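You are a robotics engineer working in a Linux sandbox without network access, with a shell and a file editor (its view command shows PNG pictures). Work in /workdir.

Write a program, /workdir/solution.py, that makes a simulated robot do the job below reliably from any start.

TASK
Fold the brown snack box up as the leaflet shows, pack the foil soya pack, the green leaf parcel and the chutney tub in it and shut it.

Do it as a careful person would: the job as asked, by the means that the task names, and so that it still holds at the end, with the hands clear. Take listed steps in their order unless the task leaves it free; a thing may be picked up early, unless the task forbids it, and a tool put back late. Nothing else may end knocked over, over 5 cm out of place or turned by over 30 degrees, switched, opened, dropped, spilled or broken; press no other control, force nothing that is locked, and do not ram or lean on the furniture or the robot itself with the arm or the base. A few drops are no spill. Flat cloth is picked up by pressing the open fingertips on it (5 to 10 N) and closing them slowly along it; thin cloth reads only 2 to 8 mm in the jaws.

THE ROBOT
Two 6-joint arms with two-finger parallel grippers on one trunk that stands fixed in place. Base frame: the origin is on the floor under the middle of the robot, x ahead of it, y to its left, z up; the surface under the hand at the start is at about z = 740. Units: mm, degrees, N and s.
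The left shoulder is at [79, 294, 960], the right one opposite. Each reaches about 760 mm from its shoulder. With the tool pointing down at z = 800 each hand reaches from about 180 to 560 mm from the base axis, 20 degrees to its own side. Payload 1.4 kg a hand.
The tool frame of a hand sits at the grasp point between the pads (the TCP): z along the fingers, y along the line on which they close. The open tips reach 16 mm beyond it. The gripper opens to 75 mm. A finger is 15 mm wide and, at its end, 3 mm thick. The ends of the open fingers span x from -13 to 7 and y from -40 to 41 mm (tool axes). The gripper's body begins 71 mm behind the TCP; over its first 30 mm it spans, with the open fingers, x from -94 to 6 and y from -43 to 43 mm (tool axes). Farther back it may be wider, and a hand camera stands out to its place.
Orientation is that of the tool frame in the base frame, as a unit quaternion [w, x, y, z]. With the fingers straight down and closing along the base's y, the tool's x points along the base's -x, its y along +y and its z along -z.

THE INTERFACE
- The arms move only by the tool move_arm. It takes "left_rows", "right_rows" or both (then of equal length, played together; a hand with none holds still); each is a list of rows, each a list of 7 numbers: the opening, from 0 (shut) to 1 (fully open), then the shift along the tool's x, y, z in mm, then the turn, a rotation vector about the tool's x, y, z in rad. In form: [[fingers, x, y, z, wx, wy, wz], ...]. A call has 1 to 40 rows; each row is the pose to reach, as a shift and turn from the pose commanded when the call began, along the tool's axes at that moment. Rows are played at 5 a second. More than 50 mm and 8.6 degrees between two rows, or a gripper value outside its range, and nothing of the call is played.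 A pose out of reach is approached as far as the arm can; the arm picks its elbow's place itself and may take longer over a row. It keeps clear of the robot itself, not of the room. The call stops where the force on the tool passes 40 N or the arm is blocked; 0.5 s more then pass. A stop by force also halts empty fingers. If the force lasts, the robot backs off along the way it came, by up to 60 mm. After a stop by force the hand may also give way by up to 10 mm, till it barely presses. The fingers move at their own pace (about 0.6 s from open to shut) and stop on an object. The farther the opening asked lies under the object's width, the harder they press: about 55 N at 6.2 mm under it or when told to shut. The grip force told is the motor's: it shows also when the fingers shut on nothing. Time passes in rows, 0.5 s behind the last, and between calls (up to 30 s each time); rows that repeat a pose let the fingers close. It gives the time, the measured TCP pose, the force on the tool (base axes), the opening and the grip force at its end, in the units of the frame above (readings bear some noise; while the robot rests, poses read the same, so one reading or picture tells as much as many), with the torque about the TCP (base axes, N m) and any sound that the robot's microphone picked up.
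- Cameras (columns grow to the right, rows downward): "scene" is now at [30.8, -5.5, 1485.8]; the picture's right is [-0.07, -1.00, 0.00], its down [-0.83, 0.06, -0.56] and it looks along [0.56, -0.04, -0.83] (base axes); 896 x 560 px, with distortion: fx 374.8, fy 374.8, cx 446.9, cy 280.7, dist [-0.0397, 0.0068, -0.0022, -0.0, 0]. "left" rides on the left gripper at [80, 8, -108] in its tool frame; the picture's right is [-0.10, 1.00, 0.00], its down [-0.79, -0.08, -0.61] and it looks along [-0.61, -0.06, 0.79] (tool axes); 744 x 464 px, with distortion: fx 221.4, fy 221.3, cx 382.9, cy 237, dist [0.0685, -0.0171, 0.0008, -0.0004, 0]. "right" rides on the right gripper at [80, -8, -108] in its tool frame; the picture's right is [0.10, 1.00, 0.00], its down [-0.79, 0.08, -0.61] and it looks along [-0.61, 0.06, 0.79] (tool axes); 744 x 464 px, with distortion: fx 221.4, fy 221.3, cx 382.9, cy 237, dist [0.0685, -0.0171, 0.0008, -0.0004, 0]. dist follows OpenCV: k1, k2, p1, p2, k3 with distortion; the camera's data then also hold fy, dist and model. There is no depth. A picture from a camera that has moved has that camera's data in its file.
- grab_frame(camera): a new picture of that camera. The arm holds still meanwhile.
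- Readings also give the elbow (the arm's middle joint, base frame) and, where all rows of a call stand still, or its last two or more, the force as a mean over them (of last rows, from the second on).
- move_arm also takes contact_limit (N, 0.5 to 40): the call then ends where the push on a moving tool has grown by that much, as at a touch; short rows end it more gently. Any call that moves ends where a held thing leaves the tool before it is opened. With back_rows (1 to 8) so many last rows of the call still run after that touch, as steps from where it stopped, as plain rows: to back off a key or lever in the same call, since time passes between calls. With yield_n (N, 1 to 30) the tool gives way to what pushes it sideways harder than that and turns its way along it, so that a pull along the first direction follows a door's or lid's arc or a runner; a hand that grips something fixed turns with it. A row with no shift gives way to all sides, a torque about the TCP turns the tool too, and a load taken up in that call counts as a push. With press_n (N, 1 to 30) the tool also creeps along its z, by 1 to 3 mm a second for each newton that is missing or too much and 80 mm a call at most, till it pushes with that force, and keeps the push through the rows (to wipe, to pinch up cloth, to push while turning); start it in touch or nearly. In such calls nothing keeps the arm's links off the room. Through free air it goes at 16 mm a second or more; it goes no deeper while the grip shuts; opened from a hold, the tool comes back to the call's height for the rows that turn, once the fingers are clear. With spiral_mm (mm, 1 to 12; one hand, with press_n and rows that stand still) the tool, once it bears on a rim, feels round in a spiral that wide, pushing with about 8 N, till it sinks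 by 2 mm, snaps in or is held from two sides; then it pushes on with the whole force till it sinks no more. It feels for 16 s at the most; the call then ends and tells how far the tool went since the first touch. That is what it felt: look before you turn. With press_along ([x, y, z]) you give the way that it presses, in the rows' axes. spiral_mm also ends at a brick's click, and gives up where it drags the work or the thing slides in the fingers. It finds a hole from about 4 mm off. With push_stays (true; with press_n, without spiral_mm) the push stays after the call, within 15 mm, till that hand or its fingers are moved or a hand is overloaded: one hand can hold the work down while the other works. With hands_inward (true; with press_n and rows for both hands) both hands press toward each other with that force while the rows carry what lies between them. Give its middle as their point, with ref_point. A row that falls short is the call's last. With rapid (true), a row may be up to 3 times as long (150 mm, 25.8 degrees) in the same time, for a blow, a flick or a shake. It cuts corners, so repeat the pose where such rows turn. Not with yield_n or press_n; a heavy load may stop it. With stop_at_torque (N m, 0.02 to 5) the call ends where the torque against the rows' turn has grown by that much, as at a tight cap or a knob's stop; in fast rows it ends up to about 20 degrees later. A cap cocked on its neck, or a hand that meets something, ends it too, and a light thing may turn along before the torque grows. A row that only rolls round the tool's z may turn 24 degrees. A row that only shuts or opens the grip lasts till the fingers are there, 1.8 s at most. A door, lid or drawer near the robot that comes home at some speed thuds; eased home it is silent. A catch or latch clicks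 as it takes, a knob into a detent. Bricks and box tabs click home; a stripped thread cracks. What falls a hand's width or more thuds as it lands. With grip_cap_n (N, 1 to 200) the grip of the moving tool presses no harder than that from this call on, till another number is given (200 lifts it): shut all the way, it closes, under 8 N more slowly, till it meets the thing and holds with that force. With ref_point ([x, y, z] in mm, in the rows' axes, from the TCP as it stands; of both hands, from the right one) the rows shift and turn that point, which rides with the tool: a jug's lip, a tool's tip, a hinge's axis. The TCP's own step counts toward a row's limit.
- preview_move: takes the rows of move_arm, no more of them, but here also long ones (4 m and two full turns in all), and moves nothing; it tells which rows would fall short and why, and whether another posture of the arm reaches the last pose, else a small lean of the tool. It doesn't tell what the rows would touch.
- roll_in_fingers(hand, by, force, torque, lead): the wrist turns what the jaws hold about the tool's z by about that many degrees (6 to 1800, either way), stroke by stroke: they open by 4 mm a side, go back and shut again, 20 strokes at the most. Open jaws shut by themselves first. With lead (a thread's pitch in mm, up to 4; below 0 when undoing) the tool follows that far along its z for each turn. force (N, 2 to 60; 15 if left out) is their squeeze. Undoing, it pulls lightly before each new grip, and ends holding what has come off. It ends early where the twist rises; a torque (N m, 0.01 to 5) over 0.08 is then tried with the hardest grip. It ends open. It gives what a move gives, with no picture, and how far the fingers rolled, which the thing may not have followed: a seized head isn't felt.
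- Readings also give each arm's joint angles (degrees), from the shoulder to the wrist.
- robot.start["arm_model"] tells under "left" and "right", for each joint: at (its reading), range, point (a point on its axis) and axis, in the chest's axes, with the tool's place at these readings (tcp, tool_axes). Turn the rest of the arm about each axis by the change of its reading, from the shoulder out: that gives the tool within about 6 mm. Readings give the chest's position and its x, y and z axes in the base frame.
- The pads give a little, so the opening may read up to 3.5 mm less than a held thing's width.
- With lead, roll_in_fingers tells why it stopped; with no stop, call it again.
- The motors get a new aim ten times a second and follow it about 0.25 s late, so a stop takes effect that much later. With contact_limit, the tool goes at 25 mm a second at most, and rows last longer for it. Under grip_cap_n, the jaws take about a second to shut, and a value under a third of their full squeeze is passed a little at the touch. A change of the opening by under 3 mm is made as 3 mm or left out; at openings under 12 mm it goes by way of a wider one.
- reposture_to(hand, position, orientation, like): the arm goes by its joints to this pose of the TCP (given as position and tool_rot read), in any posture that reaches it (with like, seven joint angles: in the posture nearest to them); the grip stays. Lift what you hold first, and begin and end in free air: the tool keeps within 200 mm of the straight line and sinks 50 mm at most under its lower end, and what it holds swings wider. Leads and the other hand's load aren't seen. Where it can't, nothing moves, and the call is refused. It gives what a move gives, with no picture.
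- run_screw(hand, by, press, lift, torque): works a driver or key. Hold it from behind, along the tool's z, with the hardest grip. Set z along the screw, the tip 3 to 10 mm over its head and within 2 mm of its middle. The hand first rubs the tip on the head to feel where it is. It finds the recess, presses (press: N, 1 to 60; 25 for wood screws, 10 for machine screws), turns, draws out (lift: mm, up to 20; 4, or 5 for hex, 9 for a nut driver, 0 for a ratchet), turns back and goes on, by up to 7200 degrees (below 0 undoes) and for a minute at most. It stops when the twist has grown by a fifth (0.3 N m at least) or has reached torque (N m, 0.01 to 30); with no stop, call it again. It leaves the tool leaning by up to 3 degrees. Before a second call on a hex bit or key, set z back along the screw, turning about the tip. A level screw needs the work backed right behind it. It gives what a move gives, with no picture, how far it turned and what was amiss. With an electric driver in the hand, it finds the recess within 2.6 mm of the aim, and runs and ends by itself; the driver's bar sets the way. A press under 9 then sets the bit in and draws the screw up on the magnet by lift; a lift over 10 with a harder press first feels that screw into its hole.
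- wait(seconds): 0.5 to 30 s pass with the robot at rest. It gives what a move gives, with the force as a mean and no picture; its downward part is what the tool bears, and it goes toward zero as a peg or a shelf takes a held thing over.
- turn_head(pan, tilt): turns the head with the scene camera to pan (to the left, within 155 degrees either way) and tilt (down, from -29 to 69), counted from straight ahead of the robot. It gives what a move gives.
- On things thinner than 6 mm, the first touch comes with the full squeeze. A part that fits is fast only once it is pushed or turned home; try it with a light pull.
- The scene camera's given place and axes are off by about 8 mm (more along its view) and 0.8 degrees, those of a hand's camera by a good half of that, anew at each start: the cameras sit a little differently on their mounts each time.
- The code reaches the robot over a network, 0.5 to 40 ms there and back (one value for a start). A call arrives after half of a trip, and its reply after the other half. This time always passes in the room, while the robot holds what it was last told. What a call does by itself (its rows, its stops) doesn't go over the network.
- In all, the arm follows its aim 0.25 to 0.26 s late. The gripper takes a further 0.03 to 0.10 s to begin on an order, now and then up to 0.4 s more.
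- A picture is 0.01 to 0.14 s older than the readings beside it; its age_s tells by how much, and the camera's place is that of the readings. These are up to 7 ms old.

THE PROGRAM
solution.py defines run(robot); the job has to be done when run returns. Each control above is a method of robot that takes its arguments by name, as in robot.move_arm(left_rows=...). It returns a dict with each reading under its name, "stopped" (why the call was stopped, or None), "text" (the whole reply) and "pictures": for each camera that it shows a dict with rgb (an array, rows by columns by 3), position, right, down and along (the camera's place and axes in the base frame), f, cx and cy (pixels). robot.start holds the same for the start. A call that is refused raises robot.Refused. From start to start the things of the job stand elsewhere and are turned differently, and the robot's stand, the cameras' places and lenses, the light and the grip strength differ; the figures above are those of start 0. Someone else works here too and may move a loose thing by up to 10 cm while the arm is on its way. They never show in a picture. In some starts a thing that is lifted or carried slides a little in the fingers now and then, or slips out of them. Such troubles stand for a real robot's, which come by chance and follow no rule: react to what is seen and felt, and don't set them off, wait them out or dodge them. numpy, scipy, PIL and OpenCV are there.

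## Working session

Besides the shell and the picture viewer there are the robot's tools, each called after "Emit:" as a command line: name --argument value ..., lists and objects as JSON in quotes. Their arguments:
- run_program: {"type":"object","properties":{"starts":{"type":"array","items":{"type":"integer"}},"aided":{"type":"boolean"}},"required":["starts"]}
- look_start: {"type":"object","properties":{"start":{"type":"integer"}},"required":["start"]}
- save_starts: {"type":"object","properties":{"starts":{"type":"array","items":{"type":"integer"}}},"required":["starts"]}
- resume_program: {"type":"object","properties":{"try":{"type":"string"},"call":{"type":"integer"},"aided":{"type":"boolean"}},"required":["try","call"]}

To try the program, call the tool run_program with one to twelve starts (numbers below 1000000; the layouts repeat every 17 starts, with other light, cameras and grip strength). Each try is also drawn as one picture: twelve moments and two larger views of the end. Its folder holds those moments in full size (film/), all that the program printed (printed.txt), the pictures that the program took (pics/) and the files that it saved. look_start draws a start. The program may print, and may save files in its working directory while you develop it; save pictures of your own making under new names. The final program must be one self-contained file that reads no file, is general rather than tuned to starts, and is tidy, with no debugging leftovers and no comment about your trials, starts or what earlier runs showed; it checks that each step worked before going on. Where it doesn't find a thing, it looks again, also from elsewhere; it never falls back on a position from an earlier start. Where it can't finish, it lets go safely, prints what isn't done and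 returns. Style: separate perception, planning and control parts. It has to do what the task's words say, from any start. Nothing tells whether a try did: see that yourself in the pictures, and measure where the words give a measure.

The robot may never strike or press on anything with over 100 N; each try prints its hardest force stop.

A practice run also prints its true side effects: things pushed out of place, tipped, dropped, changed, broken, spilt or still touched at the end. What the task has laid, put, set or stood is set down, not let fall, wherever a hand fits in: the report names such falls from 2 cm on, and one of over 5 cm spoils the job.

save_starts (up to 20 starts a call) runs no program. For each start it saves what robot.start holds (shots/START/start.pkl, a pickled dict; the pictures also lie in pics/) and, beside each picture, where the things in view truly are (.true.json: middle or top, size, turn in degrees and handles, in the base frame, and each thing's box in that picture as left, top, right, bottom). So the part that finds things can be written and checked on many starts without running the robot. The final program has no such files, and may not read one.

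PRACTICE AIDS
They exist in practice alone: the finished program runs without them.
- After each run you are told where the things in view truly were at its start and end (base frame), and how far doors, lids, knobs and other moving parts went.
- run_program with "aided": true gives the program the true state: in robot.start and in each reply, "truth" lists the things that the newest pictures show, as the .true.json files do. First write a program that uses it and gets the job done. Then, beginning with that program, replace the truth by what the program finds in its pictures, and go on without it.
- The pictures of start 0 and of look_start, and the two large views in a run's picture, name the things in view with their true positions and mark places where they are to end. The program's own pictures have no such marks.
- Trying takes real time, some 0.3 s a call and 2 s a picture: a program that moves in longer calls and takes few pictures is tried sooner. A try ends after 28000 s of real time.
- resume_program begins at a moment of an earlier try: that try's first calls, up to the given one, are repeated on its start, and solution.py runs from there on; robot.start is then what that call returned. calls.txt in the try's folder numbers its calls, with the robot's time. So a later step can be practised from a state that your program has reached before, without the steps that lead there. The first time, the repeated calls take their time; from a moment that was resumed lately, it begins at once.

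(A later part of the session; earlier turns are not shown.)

```bash
cd /workdir; cat src/f_job.py
```

```text
# ======================================================================================
# The job
# ======================================================================================

STATION = (380, -50, -3)  # where the box is best worked on: x, y and turn
WALL_STATION = (420, -65, -25)
SQUARE = 83  # a crease counts as folded from this angle on
LEAST_CLEARANCE = -12.0


def guesses_for(name):
    """The angles that a crease, and those that bend along with it, may be found at."""
    if name == "front wall":
        return [dict(zip(FRONT_STRIP, (wall, 0.46 * curl, 0.54 * curl)))
                for wall, curl in product(range(0, 91, 10), range(0, 181, 20))]
    if name == "lid":
        return [{"back wall": wall, "lid": lid} for wall, lid in product(range(0, 91, 10), range(2, 93, 10))]
    return [{name: angle} for angle in range(-24 if "ear" in name else 0, 115, 6)]


def repeat(step, until, tries, problem):
    """Do a step till what is seen afterwards shows that it has worked."""
    for _ in range(tries):
        if until():
            return
        step()
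    if not until():
        raise Failed(problem)


class Job:
    def __init__(self, robot):
        self.robot = robot
        self.arms = Arms(robot)
        self.room = self.arms.room
        self.leaflet = None
        self.items = {}
        self.packed = {}

    def angle(self, name):
        return self.room.box.angles[name]

    # ---- looking ----

    def turn_head(self, pan=0, tilt=60):
        self.arms.note(self.robot.turn_head(pan=pan, tilt=tilt))

    def look_around(self, find, what):
        """Turn the head this way and that till `find` gets something from its picture."""
        for pan, tilt in ((0, 60), (20, 55), (-20, 55), (40, 50)):
            self.turn_head(pan, tilt)
            found = find(self.arms.picture("scene"))
            if found:
                self.turn_head()
                return found
        raise Failed(f"{what} is not to be seen")

    def survey(self, picture):
        """Find table, leaflet and blank, and correct the head camera's pose by the blank's known shape."""
        table = find_table(picture)
        rough = table and find_blank(picture, table)
        if not rough:
            return False
        blank = BoxTracker([picture]).track(Box(rough)).pose
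        found = locate_camera(picture, blank.inverse() @ picture.camera, (8, 8, 8, 0.8, 0.8, 1.5), (10, 6, 4, 2, 2))
        if not found:
            return False
        self.arms.head_error = self.arms.head_error @ picture.camera.inverse() @ blank @ found[0]
        picture.camera = blank @ found[0]
        self.room.box, self.room.table = Box(blank), find_table(picture)
        self.note_things(picture)
        return True

    def is_inside(self, item):
        return np.abs(self.room.box.pose.inverse()(item.foot.p)[:2]).max() < 80 and self.angle("front wall") > SQUARE

    def note_things(self, picture):
        box = self.room.box
        self.items = find_items(picture, self.room.table)
        self.leaflet = self.leaflet or find_leaflet(picture, self.room.table)
        loose = {name: item for name, item in self.items.items() if not self.is_inside(item)}
        self.room.things = {**loose, "leaflet": self.leaflet} if self.leaflet else loose
        marks = {"box": box.landmarks, **{name: item.landmarks for name, item in loose.items()}}
        self.arms.landmarks = {name: points[~picture.shows("table", points)] for name, points in marks.items()}

    def look(self, *creases):
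        """With the hands out of the way, measure the box's pose, these creases and the places of the things."""
        self.arms.park()
        if self.angle("back wall") > 5:  # the open lid sinks slowly
            creases = dict.fromkeys(("lid" if self.angle("lid") or "lid" in creases else "back wall", *creases))
        pictures = [self.arms.picture(camera) for camera in ("scene", *HANDS)]
        self.room.box = BoxTracker(pictures).track(self.room.box, [guesses_for(name) for name in creases])
        self.note_things(pictures[0])

    def item(self, name):
        if name not in self.items:
            self.items[name] = self.look_around(lambda picture: find_items(picture, self.room.table).get(name),
                                                "the " + name)
        return self.items[name]

    def calibrate(self, hand):
        """Learn where a hand truly is from its own camera's views of the blank, if that lay still meanwhile."""
        arm, calibration, blank = self.arms[hand], self.arms[hand].calibration, self.room.box.pose
        shots = []
        for aim in [*plan_views(self.room, hand, 10), PARKING[hand]]:
            self.arms.reach(hand, aim)
            arm.learn_friction()
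            shots.append((arm.q, self.arms.picture(hand)))
        self.look_around(self.survey, "the flat box")
        if np.abs(blank.step_to(self.room.box.pose)).max() < 2:
            calibration.mount = locate_mount([picture for _, picture in shots], calibration.mount)
            for q, picture in shots:
                found = locate_camera(picture, blank.inverse() @ calibration.camera(q))
                if found:
                    calibration.add_view(q, blank @ found[0], found[1])
        self.arms.jump(hand, PARKING[hand])

    # ---- planning and doing one manoeuvre ----

    def holds(self):
        """The walls by which the box can be slid."""
        if self.arms.clicked(2):
            return {"wall": "front wall", "hand": "left", "yaw": -90}
        walls = tuple(name for name in SIDES if self.angle(name) > 50)
        return {"wall": walls} if walls else {}

    def carry_out(self, plan, creases=()):
        if plan.clearance < LEAST_CLEARANCE:
            raise Failed("there is no room to " + plan.manoeuvre.__name__.replace("_", " "))
        try:
            plan.run(self.arms)
            self.room.box = plan.outcome
            self.arms.park()
        except (Interrupted, self.robot.Refused):
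            self.arms.back_out()
        self.look(*creases)

    def perform(self, manoeuvre, creases=(), near=STATION, **options):
        """Carry out a manoeuvre, after sliding the box if there is more room elsewhere, and look at the outcome."""
        plan = find_plan(self.room, manoeuvre, **options)
        for gain in (8, 16, 25, 40):
            if plan.penalty < gain:
                break
            holds = self.holds()
            places = station(*near) if holds else {**station(*near), "box_yaw": self.room.box.pose.yaw}
            elsewhere = find_plan(self.room, manoeuvre, **options, **places)
            if elsewhere.penalty > plan.penalty - gain:
                break
            move = find_plan(self.room, slide if holds else drag, goal=elsewhere.box.pose, **holds)
            if move.clearance < LEAST_CLEARANCE:
                break
            self.carry_out(move, [name for name in SIDES if name == move.settings.get("wall")])
            plan = find_plan(self.room, manoeuvre, **options)
        self.carry_out(plan, creases)

    # ---- the steps ----

    def get_ready(self):
        for hand in HANDS:
            self.arms.jump(hand, PARKING[hand])
        self.look_around(self.survey, "the flat box")
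        for hand in HANDS:
            repeat(lambda: self.calibrate(hand), lambda: len(self.arms[hand].calibration.views) >= 6, 3,
                   f"the {hand} hand's camera does not see the box well")

    def is_handy(self, name, room):
        """Whether the left hand can pick a thing up from above."""
        item, yaws = self.item(name), tuple(range(0, 360, 45 if name == TUB else 180))
        return find_plan(room, pick_up, item=item, hand="left", yaw=yaws, lean=Near(0, -15, 15, 0)).clearance > 0

    def lies_ready(self, name):
        """Whether a thing is out of the box's way, in full view and in reach."""
        item = self.item(name)
        return (item.foot.p[0] > 272 and WORK_ZONE.distances(item.outline).min() > -16
                and self.is_handy(name, self.room.without(ITEM_SIZES)))

    def bring_near(self, name):
        item = self.item(name)
        edge = self.room.table.outline[:, 1].max()
        plan = find_plan(self.room, set_aside, room=self.room, item=item,
                         y=Near(min(max(item.foot.p[1], 260), edge - 50), 190, 430, 0.02))
        if plan.clearance < 0:
            raking = find_plan(self.room, rake, room=self.room, item=item)
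            plan = raking if raking.clearance > plan.clearance else plan
        self.carry_out(plan)

    def clear_work_zone(self):
        for name in sorted(ITEM_SIZES, key=lambda name: np.linalg.norm(self.item(name).foot.p - arm_root("left"))):
            repeat(lambda: self.bring_near(name), lambda: self.lies_ready(name), 9, f"the {name} cannot be put aside")

    def raise_side(self, name):
        self.perform(pry if self.angle(name) < 56 else crease_over, carried_by([name]), name=name)

    def raise_sides(self):
        for name in sorted(SIDES, key=lambda name: find_plan(self.room, pry, name=name).penalty):
            repeat(lambda: self.raise_side(name), lambda: self.angle(name) > SQUARE - 3, 12, f"the {name} does not stay up")

    def fold_ears(self):
        for end, spot in (("front", Near(-230, -290, -170, 0.03)), ("back", Near(170, 20, 185, 0.03))):
            for name in (f"left {end} ear", f"right {end} ear"):
                repeat(lambda: self.perform(fold_ear, [name], name=name, spot=spot), lambda: self.angle(name) > SQUARE, 4,
                       f"the {name} does not stay in")

    def lock_front_wall(self):
        repeat(lambda: self.perform(roll_front_wall, ["front wall"], WALL_STATION),
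               lambda: self.arms.clicked(2) and self.angle("front wall") > 75, 5, "the front wall does not lock")
        self.room.box = self.room.box.folded(ROLLED)

    def raise_back_wall(self):
        repeat(lambda: self.perform(raise_back_wall, ["back wall"], WALL_STATION),
               lambda: self.angle("back wall") > 14, 4, "the back wall does not come up")

    def fold_lid_panel(self, name):
        near, tilt, along, lead, swing, turn = {
            "left wing": ((397, 24, -26), Near(62, -35, 95, 0.02), Near(-30, -40, -15, 0.3), 26, 27, 0),
            "right wing": ((383, -16, 25), Near(-23, -95, 35, 0.02), Near(30, 15, 40, 0.3), 18, -8, -43),
            "flap": ((405, 0, 8), Near(12, -35, 35, 0.05), Near(-16, -40, 40, 0.03), 18, 0, 10)}[name]
        peak, seconds = (Near(120, 114, 120, 1.0), 0.5) if name == "flap" else (Near(156, 140, 156, 1.2), 25)
        self.perform(fold_lid_panel, [name], near, name=name, tilt=tilt, along=along, peak=peak,
                     seconds=seconds, lead=Near(lead, 0, 34, 0.05), swing=Near(swing, -15, 45, 0.05),
                     turn=Near(turn, -50, 50, 0.05))

    def fold_lid_panels(self, allowance=0):
        for name, angle in (("left wing", SQUARE), ("right wing", SQUARE), ("flap", 50)):
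            repeat(lambda: self.fold_lid_panel(name), lambda: self.angle(name) > angle - allowance, 4,
                   f"the {name} does not stay in")

    def is_packed(self, name):
        """Whether a thing lies in the box, clear of where wings and flap come down. There it may be out of sight."""
        if name in self.items or not self.packed.get(name):
            u, v, _ = self.room.box.pose.inverse()(self.item(name).outline).T
            self.packed[name] = np.abs(u).max() < 81 and v.max() < 78 and v.min() > -90
        return self.packed[name]

    def pack_next(self):
        waiting = [name for name in SLOTS if not self.is_packed(name)]
        handy = [name for name in waiting if self.is_inside(self.item(name)) or self.is_handy(name, self.room)]
        if handy:
            self.perform(pack, item=self.item(handy[0]))
        else:
            self.bring_near(waiting[0])

    def pack_items(self):
        repeat(self.pack_next, lambda: all(map(self.is_packed, SLOTS)), 14, "not all things get into the box")

    def shut_lid(self):
        self.perform(shut_lid, ["lid"], (384, -70, 0))
        if self.angle("back wall") + self.angle("lid") < 75:
            self.look("left wing", "right wing", "flap")
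            self.fold_lid_panels(allowance=8)

    def shut_box(self):
        repeat(self.shut_lid, lambda: self.angle("back wall") + self.angle("lid") > 176, 4, "the lid does not stay shut")

    def steps(self):
        return [("finding the box", self.get_ready), ("making room", self.clear_work_zone),
                ("raising the sides", self.raise_sides), ("folding the ears in", self.fold_ears),
                ("locking the front wall", self.lock_front_wall), ("raising the back wall", self.raise_back_wall),
                ("folding the lid's wings and flap", self.fold_lid_panels), ("packing", self.pack_items),
                ("shutting the lid", self.shut_box)]


def run(robot):
    job = Job(robot)
    steps = job.steps()
    for index, (_, step) in enumerate(steps):
        try:
            step()
        except (Failed, robot.Refused) as problem:
            with suppress(Failed, robot.Refused):
                job.arms.back_out()
                job.arms.park()
            print(f"Stopped: {problem}. Not done: {', '.join(name for name, _ in steps[index:])}.")
            return
    print("The box is folded, packed and shut.")
```

```bash
cd /workdir; cat src/b_perception.py
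```

```text
# ======================================================================================
# Perception
# ======================================================================================

class Picture:
    """A camera picture with its lens model. Without a better pose, it takes the one the robot gives."""

    TABLE_COLOUR = np.float32([80, 104, 88])  # light and colour cast are scaled to give this

    def __init__(self, data, camera=None):
        self.focal = np.array([data["f"], data.get("fy", data["f"])], float)
        self.centre = np.array([data["cx"], data["cy"]], float)
        self.dist = np.array(data.get("dist", np.zeros(5)), float)
        axes = np.array([data["right"], data["down"], data["along"]], float).T
        self.camera = camera or Pose(data["position"], Rotation.from_matrix(axes).as_matrix())
        rgb = cv2.GaussianBlur(np.asarray(data["rgb"], np.float32), (0, 0), 0.7)
        greenish = (rgb[..., 1] > np.max(rgb * [1.14, 0, 1], 2) + 3) & (rgb[..., 2] > 0.65 * rgb[..., 1])
        self.rgb = rgb * self.TABLE_COLOUR / np.median(rgb[greenish], 0) if greenish.mean() > 0.02 else rgb
        red, green = self.rgb[..., 0], self.rgb[..., 1]
        self.warmth = (red - green) / (red + green + 20)  # above 0 on card, below 0 on the table
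        self.light = np.log(red + green + 30)
        self.unhidden = np.ones(red.shape, np.uint8)

    @cached_property
    def masks(self):
        red, green, blue = np.moveaxis(self.rgb, 2, 0)
        leaf = (green > 1.2 * red) & (blue < 0.93 * red)
        table = (self.warmth < -0.06) & (blue < 1.1 * green) & (green > 40) & ~leaf
        pale = (self.warmth > -0.05) & (blue > 0.73 * red) & (green > 120)
        card = (self.warmth > 0.055) & (self.warmth < 0.25) & ~pale
        return {"leaf": leaf, "table": table, "pale": pale, "card": card, "red": self.warmth > 0.25,
                "bare table": cv2.erode(table.astype(np.uint8), disc(7))}

    def shows(self, colour, points):
        """Whether the picture has this colour at each point."""
        return sample(self.masks[colour].astype(np.float32), self.project(points)) > 0.5

    def hide(self, centres, radii):
        """Note that nothing can be seen behind these balls."""
        sizes = radii * self.focal[0] / np.maximum(self.camera.inverse()(centres)[:, 2], 100)
        for pixel, size in zip(self.project(centres), sizes):
            cv2.circle(self.unhidden, np.int32(pixel).tolist(), int(size), 0, -1)

    def project(self, points, camera=None):
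        """The pixels of points; those that are not in front of the camera land far outside."""
        local = (camera or self.camera).inverse()(points)
        in_front = local[..., 2] > 0.42 * np.linalg.norm(local, axis=-1)
        depth = np.where(in_front, local[..., 2], np.inf)
        x, y = local[..., 0] / depth, local[..., 1] / depth
        k1, k2, p1, p2, k3 = self.dist
        r2 = x * x + y * y
        scale = 1 + r2 * (k1 + r2 * (k2 + r2 * k3))
        bent = np.stack([x * scale + 2 * p1 * x * y + p2 * (r2 + 2 * x * x),
                         y * scale + p1 * (r2 + 2 * y * y) + 2 * p2 * x * y], -1)
        return np.where(in_front[..., None], bent * self.focal + self.centre, -1000.0)

    def image_normals(self, points, along, outward, camera=None):
        """Pixels of edge points, and the directions in the picture that lead out across the edge."""
        pixels, ahead, beside = self.project([points, points + along, points + outward], camera)
        tangent, normal = unit(ahead - pixels), beside - pixels
        return pixels, unit(normal - tangent * dot(normal, tangent))


def sample(image, pixels, order=1):
    return map_coordinates(image, [pixels[..., 1], pixels[..., 0]], order=order, cval=0)


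def robust_fit(residuals, x, prior, scale, rounds=4):
    """Gauss-Newton with Cauchy weights and a zero-mean prior. Gives the fit and its covariance."""
    x = np.array(x, float)
    stiffness = np.diag(1 / np.square(np.asarray(prior, float)))
    for _ in range(rounds):
        r = residuals(x)
        J = np.stack([(residuals(x + step) - r) / 0.01 for step in np.eye(len(x)) * 0.01], 1)
        weighted = J / (1 + (r / scale)**2)[:, None]
        covariance = np.linalg.inv(weighted.T @ J + stiffness)
        x -= covariance @ (weighted.T @ r + stiffness @ x)
    return x, covariance


def card_edges(picture, pixels, normals, reach):
    """Where card gives way to table along each normal, and whether it does."""
    steps = np.arange(-reach - 3, reach + 3.1, 0.5)
    lines = sample(picture.warmth, pixels[:, None] + normals[:, None] * steps[:, None])
    inner, outer = lines[:, :-12], lines[:, 12:]
    fall = np.where((inner > 0.03) & (outer < -0.04), lines[:, 4:-8] - lines[:, 8:-4], 0)
    rows, best = np.arange(len(pixels)), fall.argmax(1)
    inner, outer = inner[rows, best, None], outer[rows, best, None]
    cover = np.clip((lines[rows[:, None], best[:, None] + np.arange(13)] - outer) / (inner - outer + 1e-9), 0, 1)
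    offset = steps[best] + (cover.sum(1) - 0.5) / 2
    return pixels + normals * offset[:, None], fall[rows, best] > 0.04


def locate_camera(picture, guess, prior=(20, 20, 20, 6, 6, 6), reaches=(26, 16, 8, 4, 3, 2)):
    """A camera's pose in the frame of the flat blank and its covariance, or None."""
    points, outward = outline_samples()
    points[:, 2] = CARD * (np.sum((guess.p - points) * outward, 1) < 0)
    x = np.zeros(6)
    for reach in reaches:
        pixels, normals = picture.image_normals(points, np.cross(Z, outward), outward, guess.nudged(x))
        edges, found = card_edges(picture, pixels, normals, reach)
        if found.sum() < 60:
            return None

        def misses(x):
            return np.sum((picture.project(points[found], guess.nudged(x)) - edges[found]) * normals[found], 1)

        x, covariance = robust_fit(misses, x, prior, 0.3 + reach / 8)
    if np.mean(np.abs(misses(x)) < 1) < 0.75:
        return None
    return guess.nudged(x), covariance


def locate_mount(pictures, guess):
    """A hand camera's true pose in its tool frame, from the outline of the open fingers."""
    corners = np.array([(6, 56.6, -35), (6, 44.6, -4), (6, 42.1, 15), (7.6, 38.3, 16), (7.6, 39.7, 16),
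                        (7.6, 37.5, 16), (-5.7, 37.5, 16), (-31.2, 37.5, -20)]) - [1.5, 0, 0.8]
    points, along = [], []
    for side in (1, -1):
        finger = corners * [1, side, 1]
        for a, b, count in ((0, 1, 8), (1, 2, 8), (4, 3, 3), (5, 6, 5), (6, 7, 12)):
            points += [finger[a] + t * (finger[b] - finger[a]) for t in np.linspace(0.2, 0.8, count)]
            along += [side * unit(finger[b] - finger[a])] * count
    points, along = np.array(points), np.array(along)
    picture = pictures[0]
    brightness = np.mean([p.rgb.max(2) for p in pictures], 0)
    x = np.zeros(6)
    for reach in (22, 14, 8, 4, 3):
        pixels = picture.project(points, guess.nudged(x))
        normals = unit(picture.project(points + along, guess.nudged(x)) - pixels)[:, ::-1] * [-1, 1]
        steps = np.arange(-reach, reach + 0.1, 0.25)
        lines = sample(brightness, pixels[:, None] + normals[:, None] * steps[:, None], order=3)
        edges = pixels + normals * steps[np.gradient(lines, axis=1).argmax(1), None]
        x, _ = robust_fit(lambda x: 2 * np.sum((picture.project(points, guess.nudged(x)) - edges) * normals, 1),
                          x, [5, 5, 5, 0.4, 0.4, 0.4], reach / 2)
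    return guess.nudged(x)


class ArmCalibration:
    """Tells where a tool truly is from where its motors read it.

    The model has an offset for each joint, an error of the arm's root, give under the arm's own
    weight and a correction of the camera's mount. It is fitted to views of the flat blank.
    """

    PRIOR = np.r_[[2.5] * 6, 16, 10, 2, 0.4, 1.0, 1.0, 0.7, 6.0, [1.2] * 3, [0.2] * 3]
    SCATTER = np.diag(np.square([0.7, 0.7, 0.7, 0.15, 0.15, 0.15]))

    def __init__(self, hand, mount):
        self.hand, self.mount = hand, mount
        self.params = np.zeros(len(self.PRIOR))
        self.views = []

    def sag(self, q, params):
        tool, points, axes = arm_chain(self.hand, q)
        return -np.cross(axes, tool([-25, 0, -100]) - points)[:, 2] / 1000 * np.repeat(params[12:14], 3)

    def true_pose(self, q, params=None):
        params = self.params if params is None else params
        tool = arm_chain(self.hand, q + params[:6] + self.sag(q, params))[0]
        root = Pose(arm_root(self.hand))
        return root.nudged(params[6:12]) @ root.inverse() @ tool

    def unbent_joints(self, tool):
        """The readings for a true pose of the tool if the arm had no weight, and their margin."""
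        root = Pose(arm_root(self.hand))
        return arm_joints(self.hand, root @ root.nudged(self.params[6:12]).inverse() @ tool, self.params[:6])

    def joints_for(self, tool):
        """The readings at which the tool is truly at this pose."""
        q = self.unbent_joints(tool)[0]
        return q - self.sag(q, self.params)

    def camera(self, q, params=None):
        params = self.params if params is None else params
        return self.true_pose(q, params) @ self.mount.nudged(params[14:])

    def add_view(self, q, camera, covariance):
        whitening = np.linalg.inv(np.linalg.cholesky(0.25 * covariance + self.SCATTER))
        self.views.append((q, camera, whitening))

        def misses(params):
            return np.concatenate([w @ seen.step_to(self.camera(at, params)) for at, seen, w in self.views])

        for scale in (100, 3):
            self.params, _ = robust_fit(misses, self.params, self.PRIOR, scale, rounds=1)


def disc(diameter):
    return cv2.getStructuringElement(cv2.MORPH_ELLIPSE, (int(diameter) | 1,) * 2)


def contours(mask):
    """The outlines of a mask's patches, the largest first."""
    found = cv2.findContours(mask.astype(np.uint8), cv2.RETR_EXTERNAL, cv2.CHAIN_APPROX_NONE)[0]
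    return sorted(found, key=cv2.contourArea, reverse=True)


class TopView:
    """A picture as seen from straight above, for things at one height over the table."""

    STEP, CORNER = 1.5, np.array([100.0, -850.0])

    def __init__(self, picture, height=0.0):
        self.picture = picture
        cells = np.stack(np.meshgrid(np.arange(560), np.arange(1000)), -1)
        self.points = np.insert(self.CORNER + self.STEP * cells, 2, TABLE_Z + height, axis=-1)

    def mask(self, colour):
        return self.picture.shows(colour, self.points)

    def cleaned(self, mask, widest_gap, least_width):
        mask = cv2.morphologyEx(mask.astype(np.uint8), cv2.MORPH_CLOSE, disc(widest_gap / self.STEP))
        return cv2.morphologyEx(mask, cv2.MORPH_OPEN, disc(least_width / self.STEP)) > 0

    def outlines(self, mask):
        return [np.float32(self.CORNER + self.STEP * contour[:, 0]) for contour in contours(mask)]


def enclosing_rectangle(outline):
    """The pose (x along its length), length and width of the least rectangle round an outline."""
    middle, (first, second), yaw = cv2.minAreaRect(outline)
    return on_table(*middle, wrap(yaw + 90 * (first < second), 180)), max(first, second), min(first, second)


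def find_table(picture):
    """The space over and under the table's top, or None."""
    view = TopView(picture)
    patches = [patch for patch in view.outlines(view.cleaned(view.mask("table"), 0, 15)) if cv2.contourArea(patch) > 3e4]
    if not patches:
        return None
    pose, length, width = enclosing_rectangle(np.vstack(patches))
    return Block(pose, (length, width, 1000))


def find_leaflet(picture, table):
    """The leaflet's board, which leans back from its lower edge; or None."""
    view = TopView(picture)
    patches = view.outlines(view.cleaned(view.mask("pale") & (table.distances(view.points) < 0), 12, 0))
    if not patches or cv2.contourArea(patches[0]) < 1e4:
        return None
    hull = cv2.approxPolyDP(cv2.convexHull(patches[0]), 5, True)[:, 0]
    left, right = max(zip(hull, np.roll(hull, -1, 0)), key=lambda edge: edge[0][1] - edge[1][1])
    board = on_table(*(left + right) / 2, atan2(*(left - right)[::-1]) - 90) @ Pose(R=rotation(Y, 30))
    doubt = abs(np.linalg.norm(left - right) - LEAFLET_WIDTH)  # either end may have been missed by so much
    return Block(board @ Pose((70, 0, 150)), (150, LEAFLET_WIDTH + doubt + 14, 320))


def find_blank(picture, table):
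    """The rough pose of the flat blank, or None."""
    view = TopView(picture)
    patches = view.outlines(view.cleaned(view.mask("card") & (table.distances(view.points) < 5), 12, 20))
    if not patches or cv2.contourArea(patches[0]) < 8e4:
        return None
    middle, _, _ = enclosing_rectangle(patches[0])
    return on_table(*middle.p[:2], wrap(middle.yaw - 90, 180)) @ Pose(-(INNER_END + FLAP_END) / 2 * Y)


def find_items(picture, table):
    """The things to pack that the picture shows whole, by name."""
    tops, middles = TopView(picture, ITEM_HEIGHT - 2), TopView(picture, ITEM_HEIGHT / 2)
    red = tops.mask("red")
    lid = tops.cleaned(red, 0, 22)
    label = (tops.mask("pale") | red) & (cv2.dilate(lid.astype(np.uint8), disc(5)) == 0)
    masks = {TUB: lid, SOYA: tops.cleaned(label, 10, 12), LEAF: middles.cleaned(middles.mask("leaf"), 12, 12)}
    items = {}
    for name, mask in masks.items():
        for pose, *size in map(enclosing_rectangle, tops.outlines(mask)):
            if np.abs(np.subtract(size, ITEM_SIZES[name])).max() < 20 and table.distances(pose.p) < 0:
                items.setdefault(name, Item(name, on_table(*pose.p[:2], 0) if name == TUB else pose))
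    return items


class BoxView:
    """Compares a model of the box with one picture."""

    RIM = Rim(6.0)

    def __init__(self, picture):
        self.picture = picture
        over_table = np.zeros(picture.warmth.shape, np.uint8)
        patches = [patch for patch in contours(picture.masks["table"]) if cv2.contourArea(patch) > 1500]
        if patches:
            cv2.fillConvexPoly(over_table, cv2.convexHull(np.vstack(patches)), 1)
        card = np.where(picture.masks["pale"], -1, np.clip((picture.warmth - 0.01) / 0.07, -1, over_table))
        self.evidence = card * picture.unhidden

    def cover(self, box):
        """The area of card less the area of table within the box's silhouette."""
        silhouette = np.zeros(self.evidence.shape, np.uint8)
        corners = box.pose([np.resize(corners, (6, 3)) for _, _, corners in box.parts])
        for panel, pixels in zip(PANELS.values(), self.picture.project(corners)):
            if pixels.min() > -1000:
                cv2.fillConvexPoly(silhouette, np.int32(16 * pixels[:len(panel.corners)]), 1, shift=4)
        left, top, width, height = cv2.boundingRect(silhouette)
        window = np.s_[top:top + height, left:left + width]
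        return np.sum(self.evidence[window] * silhouette[window])

    def visible_edges(self, box):
        """Which points of the rim the camera sees, their pixels and their normals in the picture."""
        points, along, outward = self.RIM.of(box)
        at_point, at_camera = box.offsets(points), box.offsets([self.picture.camera.p])
        share = at_point[:, :1] / (at_point[:, :1] - at_camera[:, :1] + 1e-9)
        crossing = (at_point + share * (at_camera - at_point))[:, 1:].max(1)
        hidden = (share[:, 0] > 0) & (share[:, 0] < 1) & (np.abs(at_point[:, 0]) > 2) & (crossing < 1)
        flat = np.array([box.angles[name] < 25 for name in PANELS])[self.RIM.owner]
        in_view = sample(self.picture.unhidden, self.picture.project(points), order=0) > 0
        seen = in_view & ~hidden.any(0) & ~(flat & self.RIM.on_crease)
        return seen, *self.picture.image_normals(points[seen], along[seen], outward[seen])

    def edge_strength(self, pixels, normals, reach):
        """Steps along each normal, and how much the picture looks like an edge of card there."""
        steps = np.arange(-reach - 1, reach + 1.1, 0.5)
        line = pixels[:, None] + normals[:, None] * steps[:, None]
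        warmth, light = sample(self.picture.warmth, line), sample(self.picture.light, line)
        cooling = np.maximum(warmth[:, :-4] - warmth[:, 4:], 0)
        return steps[2:-2], np.hypot(cooling / 0.07, (light[:, :-4] - light[:, 4:]) / 0.2)

    def agreement(self, box):
        """For each visible point of the rim: above 0 where the picture bears it out."""
        steps, strength = self.edge_strength(*self.visible_edges(box)[1:], 1.5)
        return np.max(np.tanh(strength**2) * (1 - (steps / 2.5)**2), 1) - 0.3

    def edge_misses(self, box, reach):
        """Finds the edges near the box's rim. Gives a function that tells by how much a box misses them."""
        seen, pixels, normals = self.visible_edges(box)
        steps, strength = self.edge_strength(pixels, normals, reach)
        weights = (strength / (strength.max(1, keepdims=True) + 1e-9))**6 + 1e-9
        weights *= np.abs(steps - steps[strength.argmax(1), None]) < 1.3
        edges = pixels + normals * (weights @ steps / weights.sum(1))[:, None]
        trust = np.clip(strength.max(1) - 0.4, 0, 1)
        return lambda other: trust * dot(self.picture.project(self.RIM.of(other)[0][seen]) - edges, normals)[:, 0]


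class BoxTracker:
    """Fits the pose and the creases of the box to pictures from several cameras."""

    MOVES = np.array([[x, y, 0, 0, 0, turn / 3] for x, y, turn in np.vstack([np.eye(3), -np.eye(3)])])

    def __init__(self, pictures):
        self.views = [BoxView(picture) for picture in pictures]

    def cover(self, box):
        return sum(view.cover(box) for view in self.views)

    def agreement(self, box):
        return np.concatenate([view.agreement(box) for view in self.views])

    def score(self, box):
        return self.cover(box) / 8 + self.agreement(box).sum()

    def slide_to_fit(self, box, steps):
        for step in steps:
            while True:
                best = max([box] + [box.moved(box.pose.nudged(step * move)) for move in self.MOVES], key=self.cover)
                if best is box:
                    break
                box = best
        return box

    def refine(self, box, free, reaches):
        def changed(x):
            return Box(box.pose.nudged([x[0], x[1], 0, 0, 0, x[2]]),
                       {**box.angles, **{name: box.angles[name] + turn for name, turn in zip(free, x[3:])}})

        x = np.zeros(3 + len(free))
        for reach in reaches:
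            measures = [view.edge_misses(changed(x), reach) for view in self.views]
            x, _ = robust_fit(lambda x: np.concatenate([misses(changed(x)) for misses in measures]),
                              x, [10, 10, 4] + [4] * len(free), 0.3 + reach / 6, rounds=2)
        return changed(x)

    def best_guess(self, box, doubts, measure):
        for guesses in doubts:
            box = max([box] + [box.folded(angles) for angles in guesses], key=measure)
        return box

    def fit_silhouette(self, box, doubts):
        for steps in ((32, 16, 8), (8, 4, 2)):
            box = self.refine(self.slide_to_fit(self.best_guess(box, doubts, self.cover), steps), [], (3,))
        return box

    def fit_edges(self, box, doubts):
        for reaches in ((9, 6, 4), (3,)):
            box = self.best_guess(self.refine(box, [], reaches), doubts, self.score)
        return self.refine(box, [name for guesses in doubts for name in guesses[0]], (3, 3, 2, 1.5))

    def track(self, box, doubts=()):
        """The box as it is now, from what it should be. Each doubt lists angles that some creases may have."""
        best = max((self.fit_edges(start, doubts) for start in (box, self.fit_silhouette(box, doubts))), key=self.score)
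        generator = np.random.default_rng(0)
        for spread in np.linspace(10, 30, 16):
            if self.agreement(best).mean() < 0.4:
                start = box.moved(best.pose.nudged(spread * generator.normal(size=3) @ self.MOVES[:3]))
                best = max(best, self.fit_edges(start, doubts), key=self.score)
        return best
```

```bash
cd /workdir/dev; cat build.py w.py; cat dry.py; cat S.py; cat M.py; ls
```

```text
import sys,glob,base64,zlib,pickle,os
# build.py experiment.py [try mark]
os.chdir('/workdir')
s=''.join(open(f).read() for f in sorted(glob.glob('src/?_*.py')))
if len(sys.argv)>1:
    st=None
    if len(sys.argv)>2:
        d=glob.glob(f'runs/{sys.argv[2]}*')[0];b=open(f'{d}/state_{sys.argv[3]}.pkl','rb').read();st=base64.b64encode(zlib.compress(b));print(d,'call',pickle.loads(b)[0])
    s+=open('dev/dbg.py').read()+f'\nSTATE={st!r}\n'+''.join(open('dev/'+f).read() for f in sys.argv[1].split(','))
compile(s,'solution.py','exec');open('solution.py','w').write(s)
# dry run of whole job on a layout with a kinematic dummy: dry.py layout [first_step [last_step]]
from S import *
import os
def layout(s):
    f=[f for f in sorted(glob.glob('../runs/0[7-9]*/state_57.pkl')) if int(f.split('start')[1].split('/')[0])%17==s and f>'../runs/079'][-1]
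    j=dec(pickle.load(open(f,'rb'))[1])[0]
    return j.room.table,j.leaflet,j.room.box,j.items
class Dummy:
    class Refused(Exception): pass
    def __init__(s): s.P={h:PARKING[h].tool for h in HANDS};s.W={h:75 for h in HANDS};s.start={**s.rep(),'pictures':pickle.load(open('../shots/0/start.pkl','rb'))['pictures']};s.n=s.rows=0
    def rep(s):
        r={'stopped':None}
        for h in HANDS:
            x,y,z,w=Rotation.from_matrix(s.P[h].R).as_quat();r.update({h+'_position':s.P[h].p,h+'_tool_rot':[w,x,y,z],h+'_gripper_width':s.W[h],h+'_grip_force':0})
        return r
    def move_arm(s,**k):
        s.n+=1
        for h in HANDS:
            if h+'_rows' in k: r=np.array(k[h+'_rows'][-1]);s.P[h]=s.P[h].nudged(np.r_[r[1:4],np.degrees(r[4:])]);s.W[h]=J.arms[h].aim.opening;n=len(k[h+'_rows'])
        s.rows+=n;return s.rep()
    def reposture_to(s,hand,position,orientation): w,x,y,z=orientation;s.P[hand]=Pose(position,Rotation.from_quat([x,y,z,w]).as_matrix());return s.rep()
    def wait(s,**k): return s.rep()

def look(job,*c):
    job.arms.park();job.room.things={**{n:i for n,i in job.items.items() if not job.is_inside(i)},'leaflet':job.leaflet}
_co=Job.carry_out
def carry_out(job,plan,creases=()):
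    if plan.penalty>float(os.environ.get('Q',-1)) or plan.clearance<0: print('  ',show(plan),flush=True)
    else: print('  ',plan.manoeuvre.__name__[:5],end='')
    S=plan.settings;m=plan.manoeuvre;b=job.room.box
    for n,i in job.items.items():
        if job.is_inside(i): job.items[n]=Item(n,plan.outcome.pose@b.pose.inverse()@i.foot)
    i=S.get('item')
    if m is set_aside: job.items[i.name]=Item(i.name,on_table(S['x']+S['x_shift'],S['y'],S['turn']*(i.name!=TUB)))
    if m is rake: job.items[i.name]=Item(i.name,i.foot.shifted((S['stroke']-12)*rotation(Z,S['veer'])@unit(([380,300,0]-i.foot.p)*[1,1,0])))
    if m is pack: u,v,w=SLOTS[i.name];job.items[i.name]=Item(i.name,b.pose@Pose((u,v,0),rotation(Z,w)))
    if m is pry: a=b.angles[S['name']];plan.outcome=b.folded({S['name']:16 if a<8 else 31 if a<25 else 66})
    if m is crease_over: plan.outcome=plan.outcome.folded({n:-12 for n in carried_by([S['name']])[1:]})
    _co(job,plan,creases)
    if m is roll_front_wall: job.arms.clicks=2
_pt=plan_transit
def pt(room,hand,start,end,other):
    path=_pt(room,hand,start,end,other);g=room.gaps(hand,[a.relaxed(touching=None,box=end.box) for a in [start]+path],[other]);k=min(g,key=lambda k:g[k].min())
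    if g[k].min()<-2 and g[k].argmin()>0: print(f'      transit {hand} {k} {g[k].min():.0f} at {g[k].argmin()}/{len(path)}')
    return path
import S;S.plan_transit=pt
Job.look=look;Job.carry_out=carry_out;Arms.moved_things=lambda *a:set();Arms.locate=lambda s,h,i:i;Arms.settle=lambda *a,**k:None
def setup(s):
    global J
    J=Job(Dummy());J.room.table,J.leaflet,J.room.box,J.items=layout(s)
    for h in HANDS: J.arms.jump(h,PARKING[h]);J.arms[h].friction*=0
    J.look();return J
if __name__=='__main__':
  for s in map(int,sys.argv[1].split(',')):
    setup(s);t0=time.time();o=J.room.table.outline;print('LAYOUT',s,'table',o[:,0].min().round(),o[:,1].max().round(),'leaflet',J.leaflet.pose((-70,0,-150))[:2].round(),round(J.leaflet.pose.yaw),round(J.leaflet.size[1]))
    try:
        for name,step in J.steps()[1:int(sys.argv[2]) if len(sys.argv)>2 else None]: step()
    except Failed as e: print('FAILED',e)
    print('   calls',J.robot.n,'rows',J.robot.rows,'cpu',round(time.time()-t0))
import glob,pickle,json,sys,time,os
_s="".join(open(f).read() for f in sorted(glob.glob("/workdir/src/?_*.py")));open("/tmp/all.py","w").write(_s);exec(compile(_s,"/tmp/all.py","exec"))
_d=open('/workdir/dev/dbg.py').read();exec(_d[:_d.index('PICS={}')])
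from PIL import Image
def loadpic(path):
    c=json.load(open(path+'.json'));c['rgb']=np.array(Image.open(path+'.png').convert('RGB'));return Picture(c)
def rdir(run): return sorted(glob.glob(f'/workdir/runs/{int(run):03d}*'))[0]
def state(run,n): return dec(pickle.load(open(f'{rdir(run)}/state_{n}.pkl','rb'))[1])[0]
def load(path):
    d=dec(open(path,'rb').read());d['pics']=[Picture(*v) for v in d['views']];return d
# M.py run: one compact paragraph per start
import glob,re,sys
AB={'set_aside':'as','rake':'rk','pry':'p','crease_over':'c','slide':'s','fold_ear':'e','roll_front_wall':'FW','raise_back_wall':'BW','fold_lid_panel':'w','pack':'pk','shut_lid':'SH'}
for d in sorted(glob.glob(f'/workdir/runs/{sys.argv[1]}*'),key=lambda d:int(d.split('start')[1])):
    o=[];m=None
    for l in open(d+'/log.txt'):
        w=l.split();n=w[0]
        if w[1] in AB:
            m=AB[w[1]];P=int(re.search(r' P(\d+)',l)[1]);o.append((f'{n}:' if m in('FW','SH','rk') else '')+m+(f'(P{P})' if P>19 else ''))
        elif w[1]=='look':
            A=re.findall(r'([A-Z]+)=(-?\d+)(/-?\d+)?(\*?)',l);B=[a for a in A if m in('BW','SH') or a[0] not in('BW','LID')]
            k={'BW':2,'SH':2,'FW':1,'s':0,'as':0,'rk':0,'pk':0}.get(m,1)
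            o[-1]+=','.join(a[1]+a[2] for a in B[:k])
            o+=[f'[{n} {a[0]}={a[1]}{a[2]}{a[3]}]' for a in A if a not in B[:k] and a[2] and abs(int(a[1])-int(a[2][1:]))>13]
            e=re.search(r'ERR\[(.*?)\]',l)
            if e and max(abs(float(x))*f for x,f in zip(e[1].split(),(1,1,2)))>5: o.append(f'[{n} ERR{e[1]}]')
            if m!='SH': o+=[f'[{n} {x}]' for x in re.findall(r'\w+ unseen|\w+ off\[.*?\]',l)]
        elif w[1]=='!':
            if 'click' in l: o[-1]+='+'*l.count('click')
            elif 'INT stopped' in l or 'INT left hand out' in l or 'INT right hand out' in l: o[-1]+='INT'
            elif 'left the tool' in l and w[2].startswith(('pry','crease')): pass
            else:
                t=re.sub(r'; the command.*|stopped stopped in |\(the readings.*|the force on the tool passed its limit at |the arm was |out of reach, approached as far as the arm can|hand|the ','',' '.join(w[2:]));o.append(f'<{n} {t[:95]}>')
        elif w[1]=='locate':
            e=re.search(r'err \[(.*?)\]',l)
            if 'unseen' in l or e and max(abs(float(x)) for x in e[1].split()[:2])>6: o.append(f'[{n} {" ".join(w[1:])}]')
        elif w[1]=='ready': o.append('v'+w[3]+','+w[4])
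        elif w[1] in('DONE','FAILED'): o.append(' '.join(w)[:230])
        elif w[1]=='end': o.append(' '.join(x for x in w[2:] if not re.match(r'[A-Z]+=(8[6-9]|9[0-4])$|WT=7[5-9]|IW=10[0-3]|cpu|.*,753,t0',x)))
    print(d.split('_')[-1],re.sub(' +',' ',' '.join(o)))
J.py
L
M.py
P.py
S.py
T
bench.py
build.py
cal.pkl
cal3.pkl
cf.py
col.py
dbg.py
dry.py
ed.py
fake.py
fing.py
lg.py
lib0.py
lk.py
log.pkl
maps.py
mont.py
old
old_src
one.py
outl.py
p1.py
pnp.py
shots.pkl
show.py
step.py
trk.py
vis.py
w.py
wc.py
x.py
```

```bash
cd /workdir/dev; cat dbg.py; echo ----; cat w.py; echo ---; cat one.py; echo ---; cat x.py | head -40; echo; cat L T; cat J.py P.py
```

```text
import pickle,base64,zlib,traceback,time,io
np.set_printoptions(precision=1,suppress=True,linewidth=200)
SH={'right side':'RS','left side':'LS','right front ear':'RFE','left front ear':'LFE','right back ear':'RBE','left back ear':'LBE','front wall':'FW','wall top':'WT','inner wall':'IW','back wall':'BW','lid':'LID','right lid wing':'RW','left lid wing':'LW','lid flap':'FL'}
KEY={k.replace('lid ',''):v for k,v in SH.items()}
CHEAT=False;SAVE=True;LASTSTEP=99
def short(n): return KEY.get(n) or (''.join(w[0] for w in n.split()).upper() if ' ' in n else n)
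def show(plan):
    o=[]
    for k,v in plan.settings.items():
        d=(plan.manoeuvre.__kwdefaults__ or {}).get(k)
        if k=='room' or (isinstance(d,Near) and abs(d.best-v)<3): continue
        if k=='item': o.append('%s(%d,%d,%d)'%(v.name.split()[1],*v.foot.p[:2],v.foot.yaw))
        elif isinstance(v,Pose): o.append('->(%d,%d,%d)'%(*v.p[:2],v.yaw))
        elif isinstance(v,str): o.append(short(v))
        elif np.isscalar(v): o.append(f'{k}{v:.0f}')
    return f"{plan.manoeuvre.__name__} {' '.join(o)} P{plan.penalty:.0f} "+' '.join(f'{short(k)}:{g:.0f}' for k,g in sorted(plan.gaps.items(),key=lambda kv:kv[1])[:3] if g<4)
class Spy:
    def __init__(s,r,n=0):
        s.r=r;s.start=r.start;s.Refused=r.Refused;s.n=n;s.T={};s.fresh={};s.log=[];s.job=None;s.t=0;s.G=Pose();s.last={};s.see(r.start);s.f=open('log.txt','w');s.f2=open('trace.txt','w')
    def see(s,r):
        s.t=r.get('t',s.t)
        for t in r.get('truth',[]):
            k=t['name'].replace('brown snack box ','');k=SH.get(k,k);s.T[k]=t;s.fresh[k]=s.n
    def __getattr__(s,k):
        def f(**kw):
            try: r=getattr(s.r,k)(**kw)
            except s.Refused as e: s.n+=1;say('! refused',k,e);raise
            s.n+=1;s.see(r)
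            for a,v in r.items():
                if not a.startswith(('left_','right_','chest','head','left joints','right joints')) and a not in('text','t','truth','pictures','stops so far') and not a.startswith('stopped in') and v: say('!',where(),a,str(v)[:130])
            s.log.append((s.n,k,{a:v for a,v in r.items() if a not in('pictures','text')}))
            if k in('move_arm','wait'):
                hs=[h for h in HANDS if h+'_rows' in kw]
                print(s.n,where(),*[f"{h[0].upper()}{len(kw[h+'_rows'])} F{np.round(r[h+'_ft_force']).astype(int)} w{r[h+'_gripper_width']:.1f}" for h in hs],boxs(),changed(),file=s.f2,flush=True)
            return r
        return f
MAN=set()
def where():
    st=[f for f in traceback.extract_stack() if 'self.perform' not in f.line and f.name in MAN|{'back_out','park','calibrate','settle','reach','release','take_hold','steady','lift_off','pick_up','put_down'}]
    return '/'.join(f.name[:9]+(':%d'%(f.lineno-globals()[f.name].__code__.co_firstlineno) if f.name in globals() else '') for f in st)
def say(*a):
    t=' '.join(f'{x:.1f}' if isinstance(x,float) else str(x) for x in (SPY.n,)+a)
    print(t,file=SPY.f,flush=True);print('#',t,file=SPY.f2,flush=True)
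def ang(k): return SPY.T[k]['now'] if k in SPY.T else float('nan')
def changed():
    o=[]
    for k in SH.values():
        if k in SPY.T and abs(ang(k)-SPY.last.get(k,0))>1.5: SPY.last[k]=ang(k);o.append(f'{k}={ang(k):.0f}')
    for k in ITEM_SIZES:
        if k in SPY.T and np.abs(np.subtract(SPY.T[k]['centre'],SPY.last.get(k,0))).max()>3: SPY.last[k]=SPY.T[k]['centre'];o.append('%s(%d,%d,%d,t%d)'%(k.split()[1],*SPY.G(SPY.last[k]),SPY.T[k].get('tilt',0)))
    return ' '.join(o)
def tbox():
    b=SPY.T['brown snack box'];return on_table(*b['centre'][:2],b['yaw']+180)
def boxs():
    b=SPY.T.get('brown snack box')
    if not b: return ''
    P=SPY.G@tbox();v=np.r_[P.p[:2],b['centre'][2],P.yaw,b['tilt']]
    if np.abs(v-SPY.last.get('box',0)).max()<1.5: return ''
    SPY.last['box']=v;return '@(%d,%d,%d,%d,t%d)'%tuple(v)
def tB(): return Box(SPY.G@tbox(),{k:ang(v) for k,v in KEY.items() if v in SPY.T})
def titems(): return {k:Item(k,SPY.G@on_table(*SPY.T[k]['centre'][:2],wrap(SPY.T[k]['yaw'],180)*(k!=TUB))) for k in ITEM_SIZES if k in SPY.T}
class Enc(pickle.Pickler):
    def persistent_id(s,o):
        if isinstance(o,Spy): return ('spy',)
        if isinstance(o,type) and globals().get(o.__name__) is o and o.__module__==Pose.__module__: return ('cls',o.__name__)
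        for h in HANDS:
            if o is PARKING[h]: return ('park',h)
class Dec(pickle.Unpickler):
    def persistent_load(s,p): return globals().get('SPY') if p[0]=='spy' else globals()[p[1]] if p[0]=='cls' else PARKING[p[1]]
def enc(o): b=io.BytesIO();Enc(b).dump(o);return b.getvalue()
def dec(b): return Dec(io.BytesIO(b)).load()
def mark():
    pickle.dump((SPY.n,enc((SPY.job,SPY.G,SPY.step)),SPY.T),open(f'state_{SPY.n}.pkl','wb'))
PICS={}
_pi=Picture.__init__
def pi(self,data,camera=None): _pi(self,data,camera);self.data=data
Picture.__init__=pi
_pic=Arms.picture
def pic(self,camera):
    p=_pic(self,camera);PICS[camera]=p;return p
Arms.picture=pic
def dump(name,cams,**more):
    if SAVE: open(f'{name}_{SPY.n:04d}.pkl','wb').write(enc(dict(views=[({k:(np.array(v) if k=='rgb' else v) for k,v in dict(PICS[c].data).items()},PICS[c].camera) for c in cams],true=SPY.T and tB(),items=titems(),table=SPY.job.room.table,**more)))
_look=Job.look
def look(job,*creases,**k):
    prior=job.room.box;t0=time.process_time();_look(job,*creases,**k);b=job.room.box
    dump('look',('scene',*HANDS),prior=prior,creases=creases,est=b)
    names=[n for c in creases for n in guesses_for(c)[0]];o=['(%d,%d,%d)'%(*b.pose.p[:2],b.pose.yaw)]
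    if SPY.T:
        t=tB();e=t.pose.step_to(b.pose)[[0,1,5]]
        if np.abs(e*[1,1,2]).max()>2: o.append(f'ERR{e}')
        for n in KEY:
            bad=bool(abs(b.angles[n]-t.angles[n])>5)
            if n in names or abs(b.angles[n]-t.angles[n])>9: o.append(f'{KEY[n]}={b.angles[n]:.0f}'+(f'/{t.angles[n]:.0f}'+'*'*(n in names))*bad)
        for n,i in titems().items():
            if n not in job.items: o.append(n.split()[1]+' unseen')
            elif np.linalg.norm(job.items[n].foot.p-i.foot.p)>6: o.append(n.split()[1]+f' off{(job.items[n].foot.p-i.foot.p)[:2]}')
        if CHEAT: job.room.box=t;job.note_things(PICS['scene'])
    else: o+=[f'{KEY[n]}={b.angles[n]:.0f}' for n in names]
    say('  look',*o);mark()
Job.look=look
_run=Plan.run
def prun(plan,arms):
    if isinstance(arms,Rehearsal): return _run(plan,arms)
    MAN.add(plan.manoeuvre.__name__);say(show(plan))
    try: return _run(plan,arms)
    except Exception as e: say('! INT',str(e)[:100]);raise
Plan.run=prun
_conf=Arms.moved_things
def conf(self,hand):
    r=_conf(self,hand)
    if r-set(self[hand].aim.touching or () if self[hand].aim.shut else ()): dump('confirm',('scene',hand),landmarks=self.landmarks);say('! moved',*r)
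    return r
Arms.moved_things=conf
_loc=Arms.locate
def loc(self,hand,item):
    try:
        r=_loc(self,hand,item);t=titems().get(item.name)
        say('  locate','unseen' if r is item else item.foot.step_to(r.foot)[[0,1,5]],'err',t and t.foot.step_to(r.foot)[[0,1,5]]);return r
    finally: dump('locate',(hand,),item=item)
Arms.locate=loc
def whole(job):
    for k,(name,step) in enumerate(job.steps()):
        if SPY.step<=k<=LASTSTEP:
            SPY.step=k;step()
            if k==0:
                if SPY.T: SPY.G=job.room.box.pose@tbox().inverse()
                L=job.leaflet;say('ready views',*[len(job.arms[h].calibration.views) for h in HANDS],'G',SPY.T and tbox().step_to(job.room.box.pose)[[0,1,5]],'leaflet',L and np.r_[L.pose((-70,0,-150))[:2],L.pose.yaw,L.size[1]].round());mark()
    say('DONE')
experiment=whole
Arms.slack=frozenset()
def run(robot):
    global SPY
    if STATE:
        n,j,T=pickle.loads(zlib.decompress(base64.b64decode(STATE)));SPY=Spy(robot,n);SPY.T={**T,**SPY.T};job,SPY.G,SPY.step=dec(j)
    else: SPY=Spy(robot);job=Job(SPY);SPY.step=0
    SPY.job=job
    try: experiment(job)
    except Exception as e:
        say('FAILED',repr(e)[:150],[] if isinstance(e,Failed) else [f'{f.name}:{f.line[:60]}' for f in traceback.extract_tb(e.__traceback__)[-4:]])
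    pickle.dump(SPY.log,open('log.pkl','wb'));SPY.last={};say('end t=%d cpu=%d'%(SPY.t,time.process_time()),boxs(),changed())
----
---
class Enough(Exception): pass
_pf=Job.perform
def pf(job,*a,**k): _pf(job,*a,**k);raise Enough
Job.perform=pf
---
def experiment(job):
    arms,box=job.arms,job.room.box;hand='right';name='left side'
    grip=Grip(name,-90,0,0);inset=15.6
    def st(angle,off,F,w=75,shift=0): return grip.aim(box,(w/2+1.5-inset-off+shift,1.5+1.5*np.sign(off)),angle,w,-F*Z,grip.tip(off))
    approach(arms,hand,st(87.5,0,0).backed(22))
    for label,mk in (('both',lambda F:st(87.5,0,F)),('inner',lambda F:st(91,39,F)),('outer',lambda F:st(84,-39,F)),('both89',lambda F:st(88.5,20,F)),('card',lambda F:st(90,0.01,F,8,-40)),('table',lambda F:st(90,-0.01,F,8,80))):
        try:
            arms.go(hand,mk(0).lifted(15));arms.settle(hand);arms.go(hand,*mk(0).landing());o=[label,arms[hand].miss().round(1)]
            for F in (5,10,16,20,24,28,31,34):
                arms.go(hand,mk(F),hold=3);r=SPY.log[-1][2];o+=[F,np.round(r['right_ft_force']).astype(int),np.round(np.linalg.norm(r['right_ft_torque']),2)]
                if F in(5,28): o.append(arms[hand].miss().round(1))
        except Interrupted: pass
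        say(*o);arms.go(hand,arms.unloaded(hand));arms.go(hand,arms.unloaded(hand).lifted(20))

#!/bin/bash
# L [run_prefix] [from] [to]
for d in $(ls -d /workdir/runs/${1}* | sort | tail -${N:-1}); do echo $d; awk -v a=${2:-0} -v b=${3:-99999} '$1>=a && $1<=b' $d/log.txt | grep -v '! INT stopped' | sed 's/; the commande.*//; s/stopped stopped in/stop/; s/(the readings are.*//; s/the force on the tool passed its limit/force/; s/the arm was //; s/(hand on something outside)/(outside)/; s/out of reach, approached as far as the arm can/OOR/; s/the arm can.t take that pose from this posture/posture/' | sed -z 's/\n[0-9]* *  look/ =>/g; s/\n[0-9]*   locate/ loc/g' | cut -c1-200; done
#!/bin/bash
# T [run] [from] [to]: compact trace
d=$(ls -d /workdir/runs/${1}* | sort | tail -1)
awk -v a=${2:-0} -v b=${3:-99999} '{n=($1=="#")?$2:($1=="miss")?n:$1} n>=a && n<=b' $d/trace.txt | sed -z 's/\n    miss/ m/g' | grep -v "\(settle\|reach\|back_out\) .*w[0-9.]* *\( m.*\)\?$" | sed 's/ [a-z_]*:/ :/; s/  */ /g; s/\[ /[/g' | cut -c1-170
# J.py run hand n1,n2..: readings
import pickle,sys,glob,numpy as np
d=sorted(glob.glob(f'/workdir/runs/{sys.argv[1]}*'))[-1];h={'L':'left','R':'right'}[sys.argv[2]];log={n:(k,r) for n,k,r in pickle.load(open(d+'/log.pkl','rb'))}
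for part in sys.argv[3].split(','):
    a,_,b=part.partition('-')
    for n in range(int(a),int(b or a)+1):
        k,r=log[n]
        if h+'_position' in r: print(n,r[h+'_position'],np.delete(r[h+'_joint angles'],2).tolist(),'F',np.round(r[h+'_ft_force']).astype(int),'T',r[h+'_ft_torque'],'w',r[h+'_gripper_width'],r[h+'_grip_force'],'STOP'*bool(r['stopped']))
# P.py run hand n1-n2: calibrated tip in true box frame
from S import *
d=sorted(glob.glob(f'/workdir/runs/{sys.argv[1]}*'))[-1];h={'L':'left','R':'right'}[sys.argv[2]];log=pickle.load(open(d+'/log.pkl','rb'))
job,G,_=dec(pickle.load(open(sorted(glob.glob(d+'/state_*'),key=os.path.getmtime)[-1],'rb'))[1]);arm=job.arms[h]
want=[n for part in sys.argv[3].split(',') for n in range(int(part.split('-')[0]),int(part.split('-')[-1])+1)];A={};B=None
for n,k,r in log:
    for t in r.get('truth',[]):
        if t['name']=='brown snack box': B=G@on_table(*t['centre'][:2],t['yaw']+180)
        if 'now' in t: A[t['name'].replace('brown snack box ','').replace('lid ','')]=t['now']
    if n in want and h+'_position' in r:
        arm.read(r);T=arm.calibration.true_pose(arm.q);P=B.inverse()@T;box=Box(B,A)
        D=(box.distances(arm_balls(h,Pose([T.p],T.R[None]),np.array([arm.width]))[0])-RADII).min(1)
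        print(n,'tip',P(TIP).round(0),'dir',(P.R[:,2]*100).round(0),'w%.0f'%arm.width,'F',(B.R.T@r[h+'_ft_force']).round(0),*[f'{short(k)}:{g:.0f}' for k,g in zip(PANELS,D) if g<2])
```

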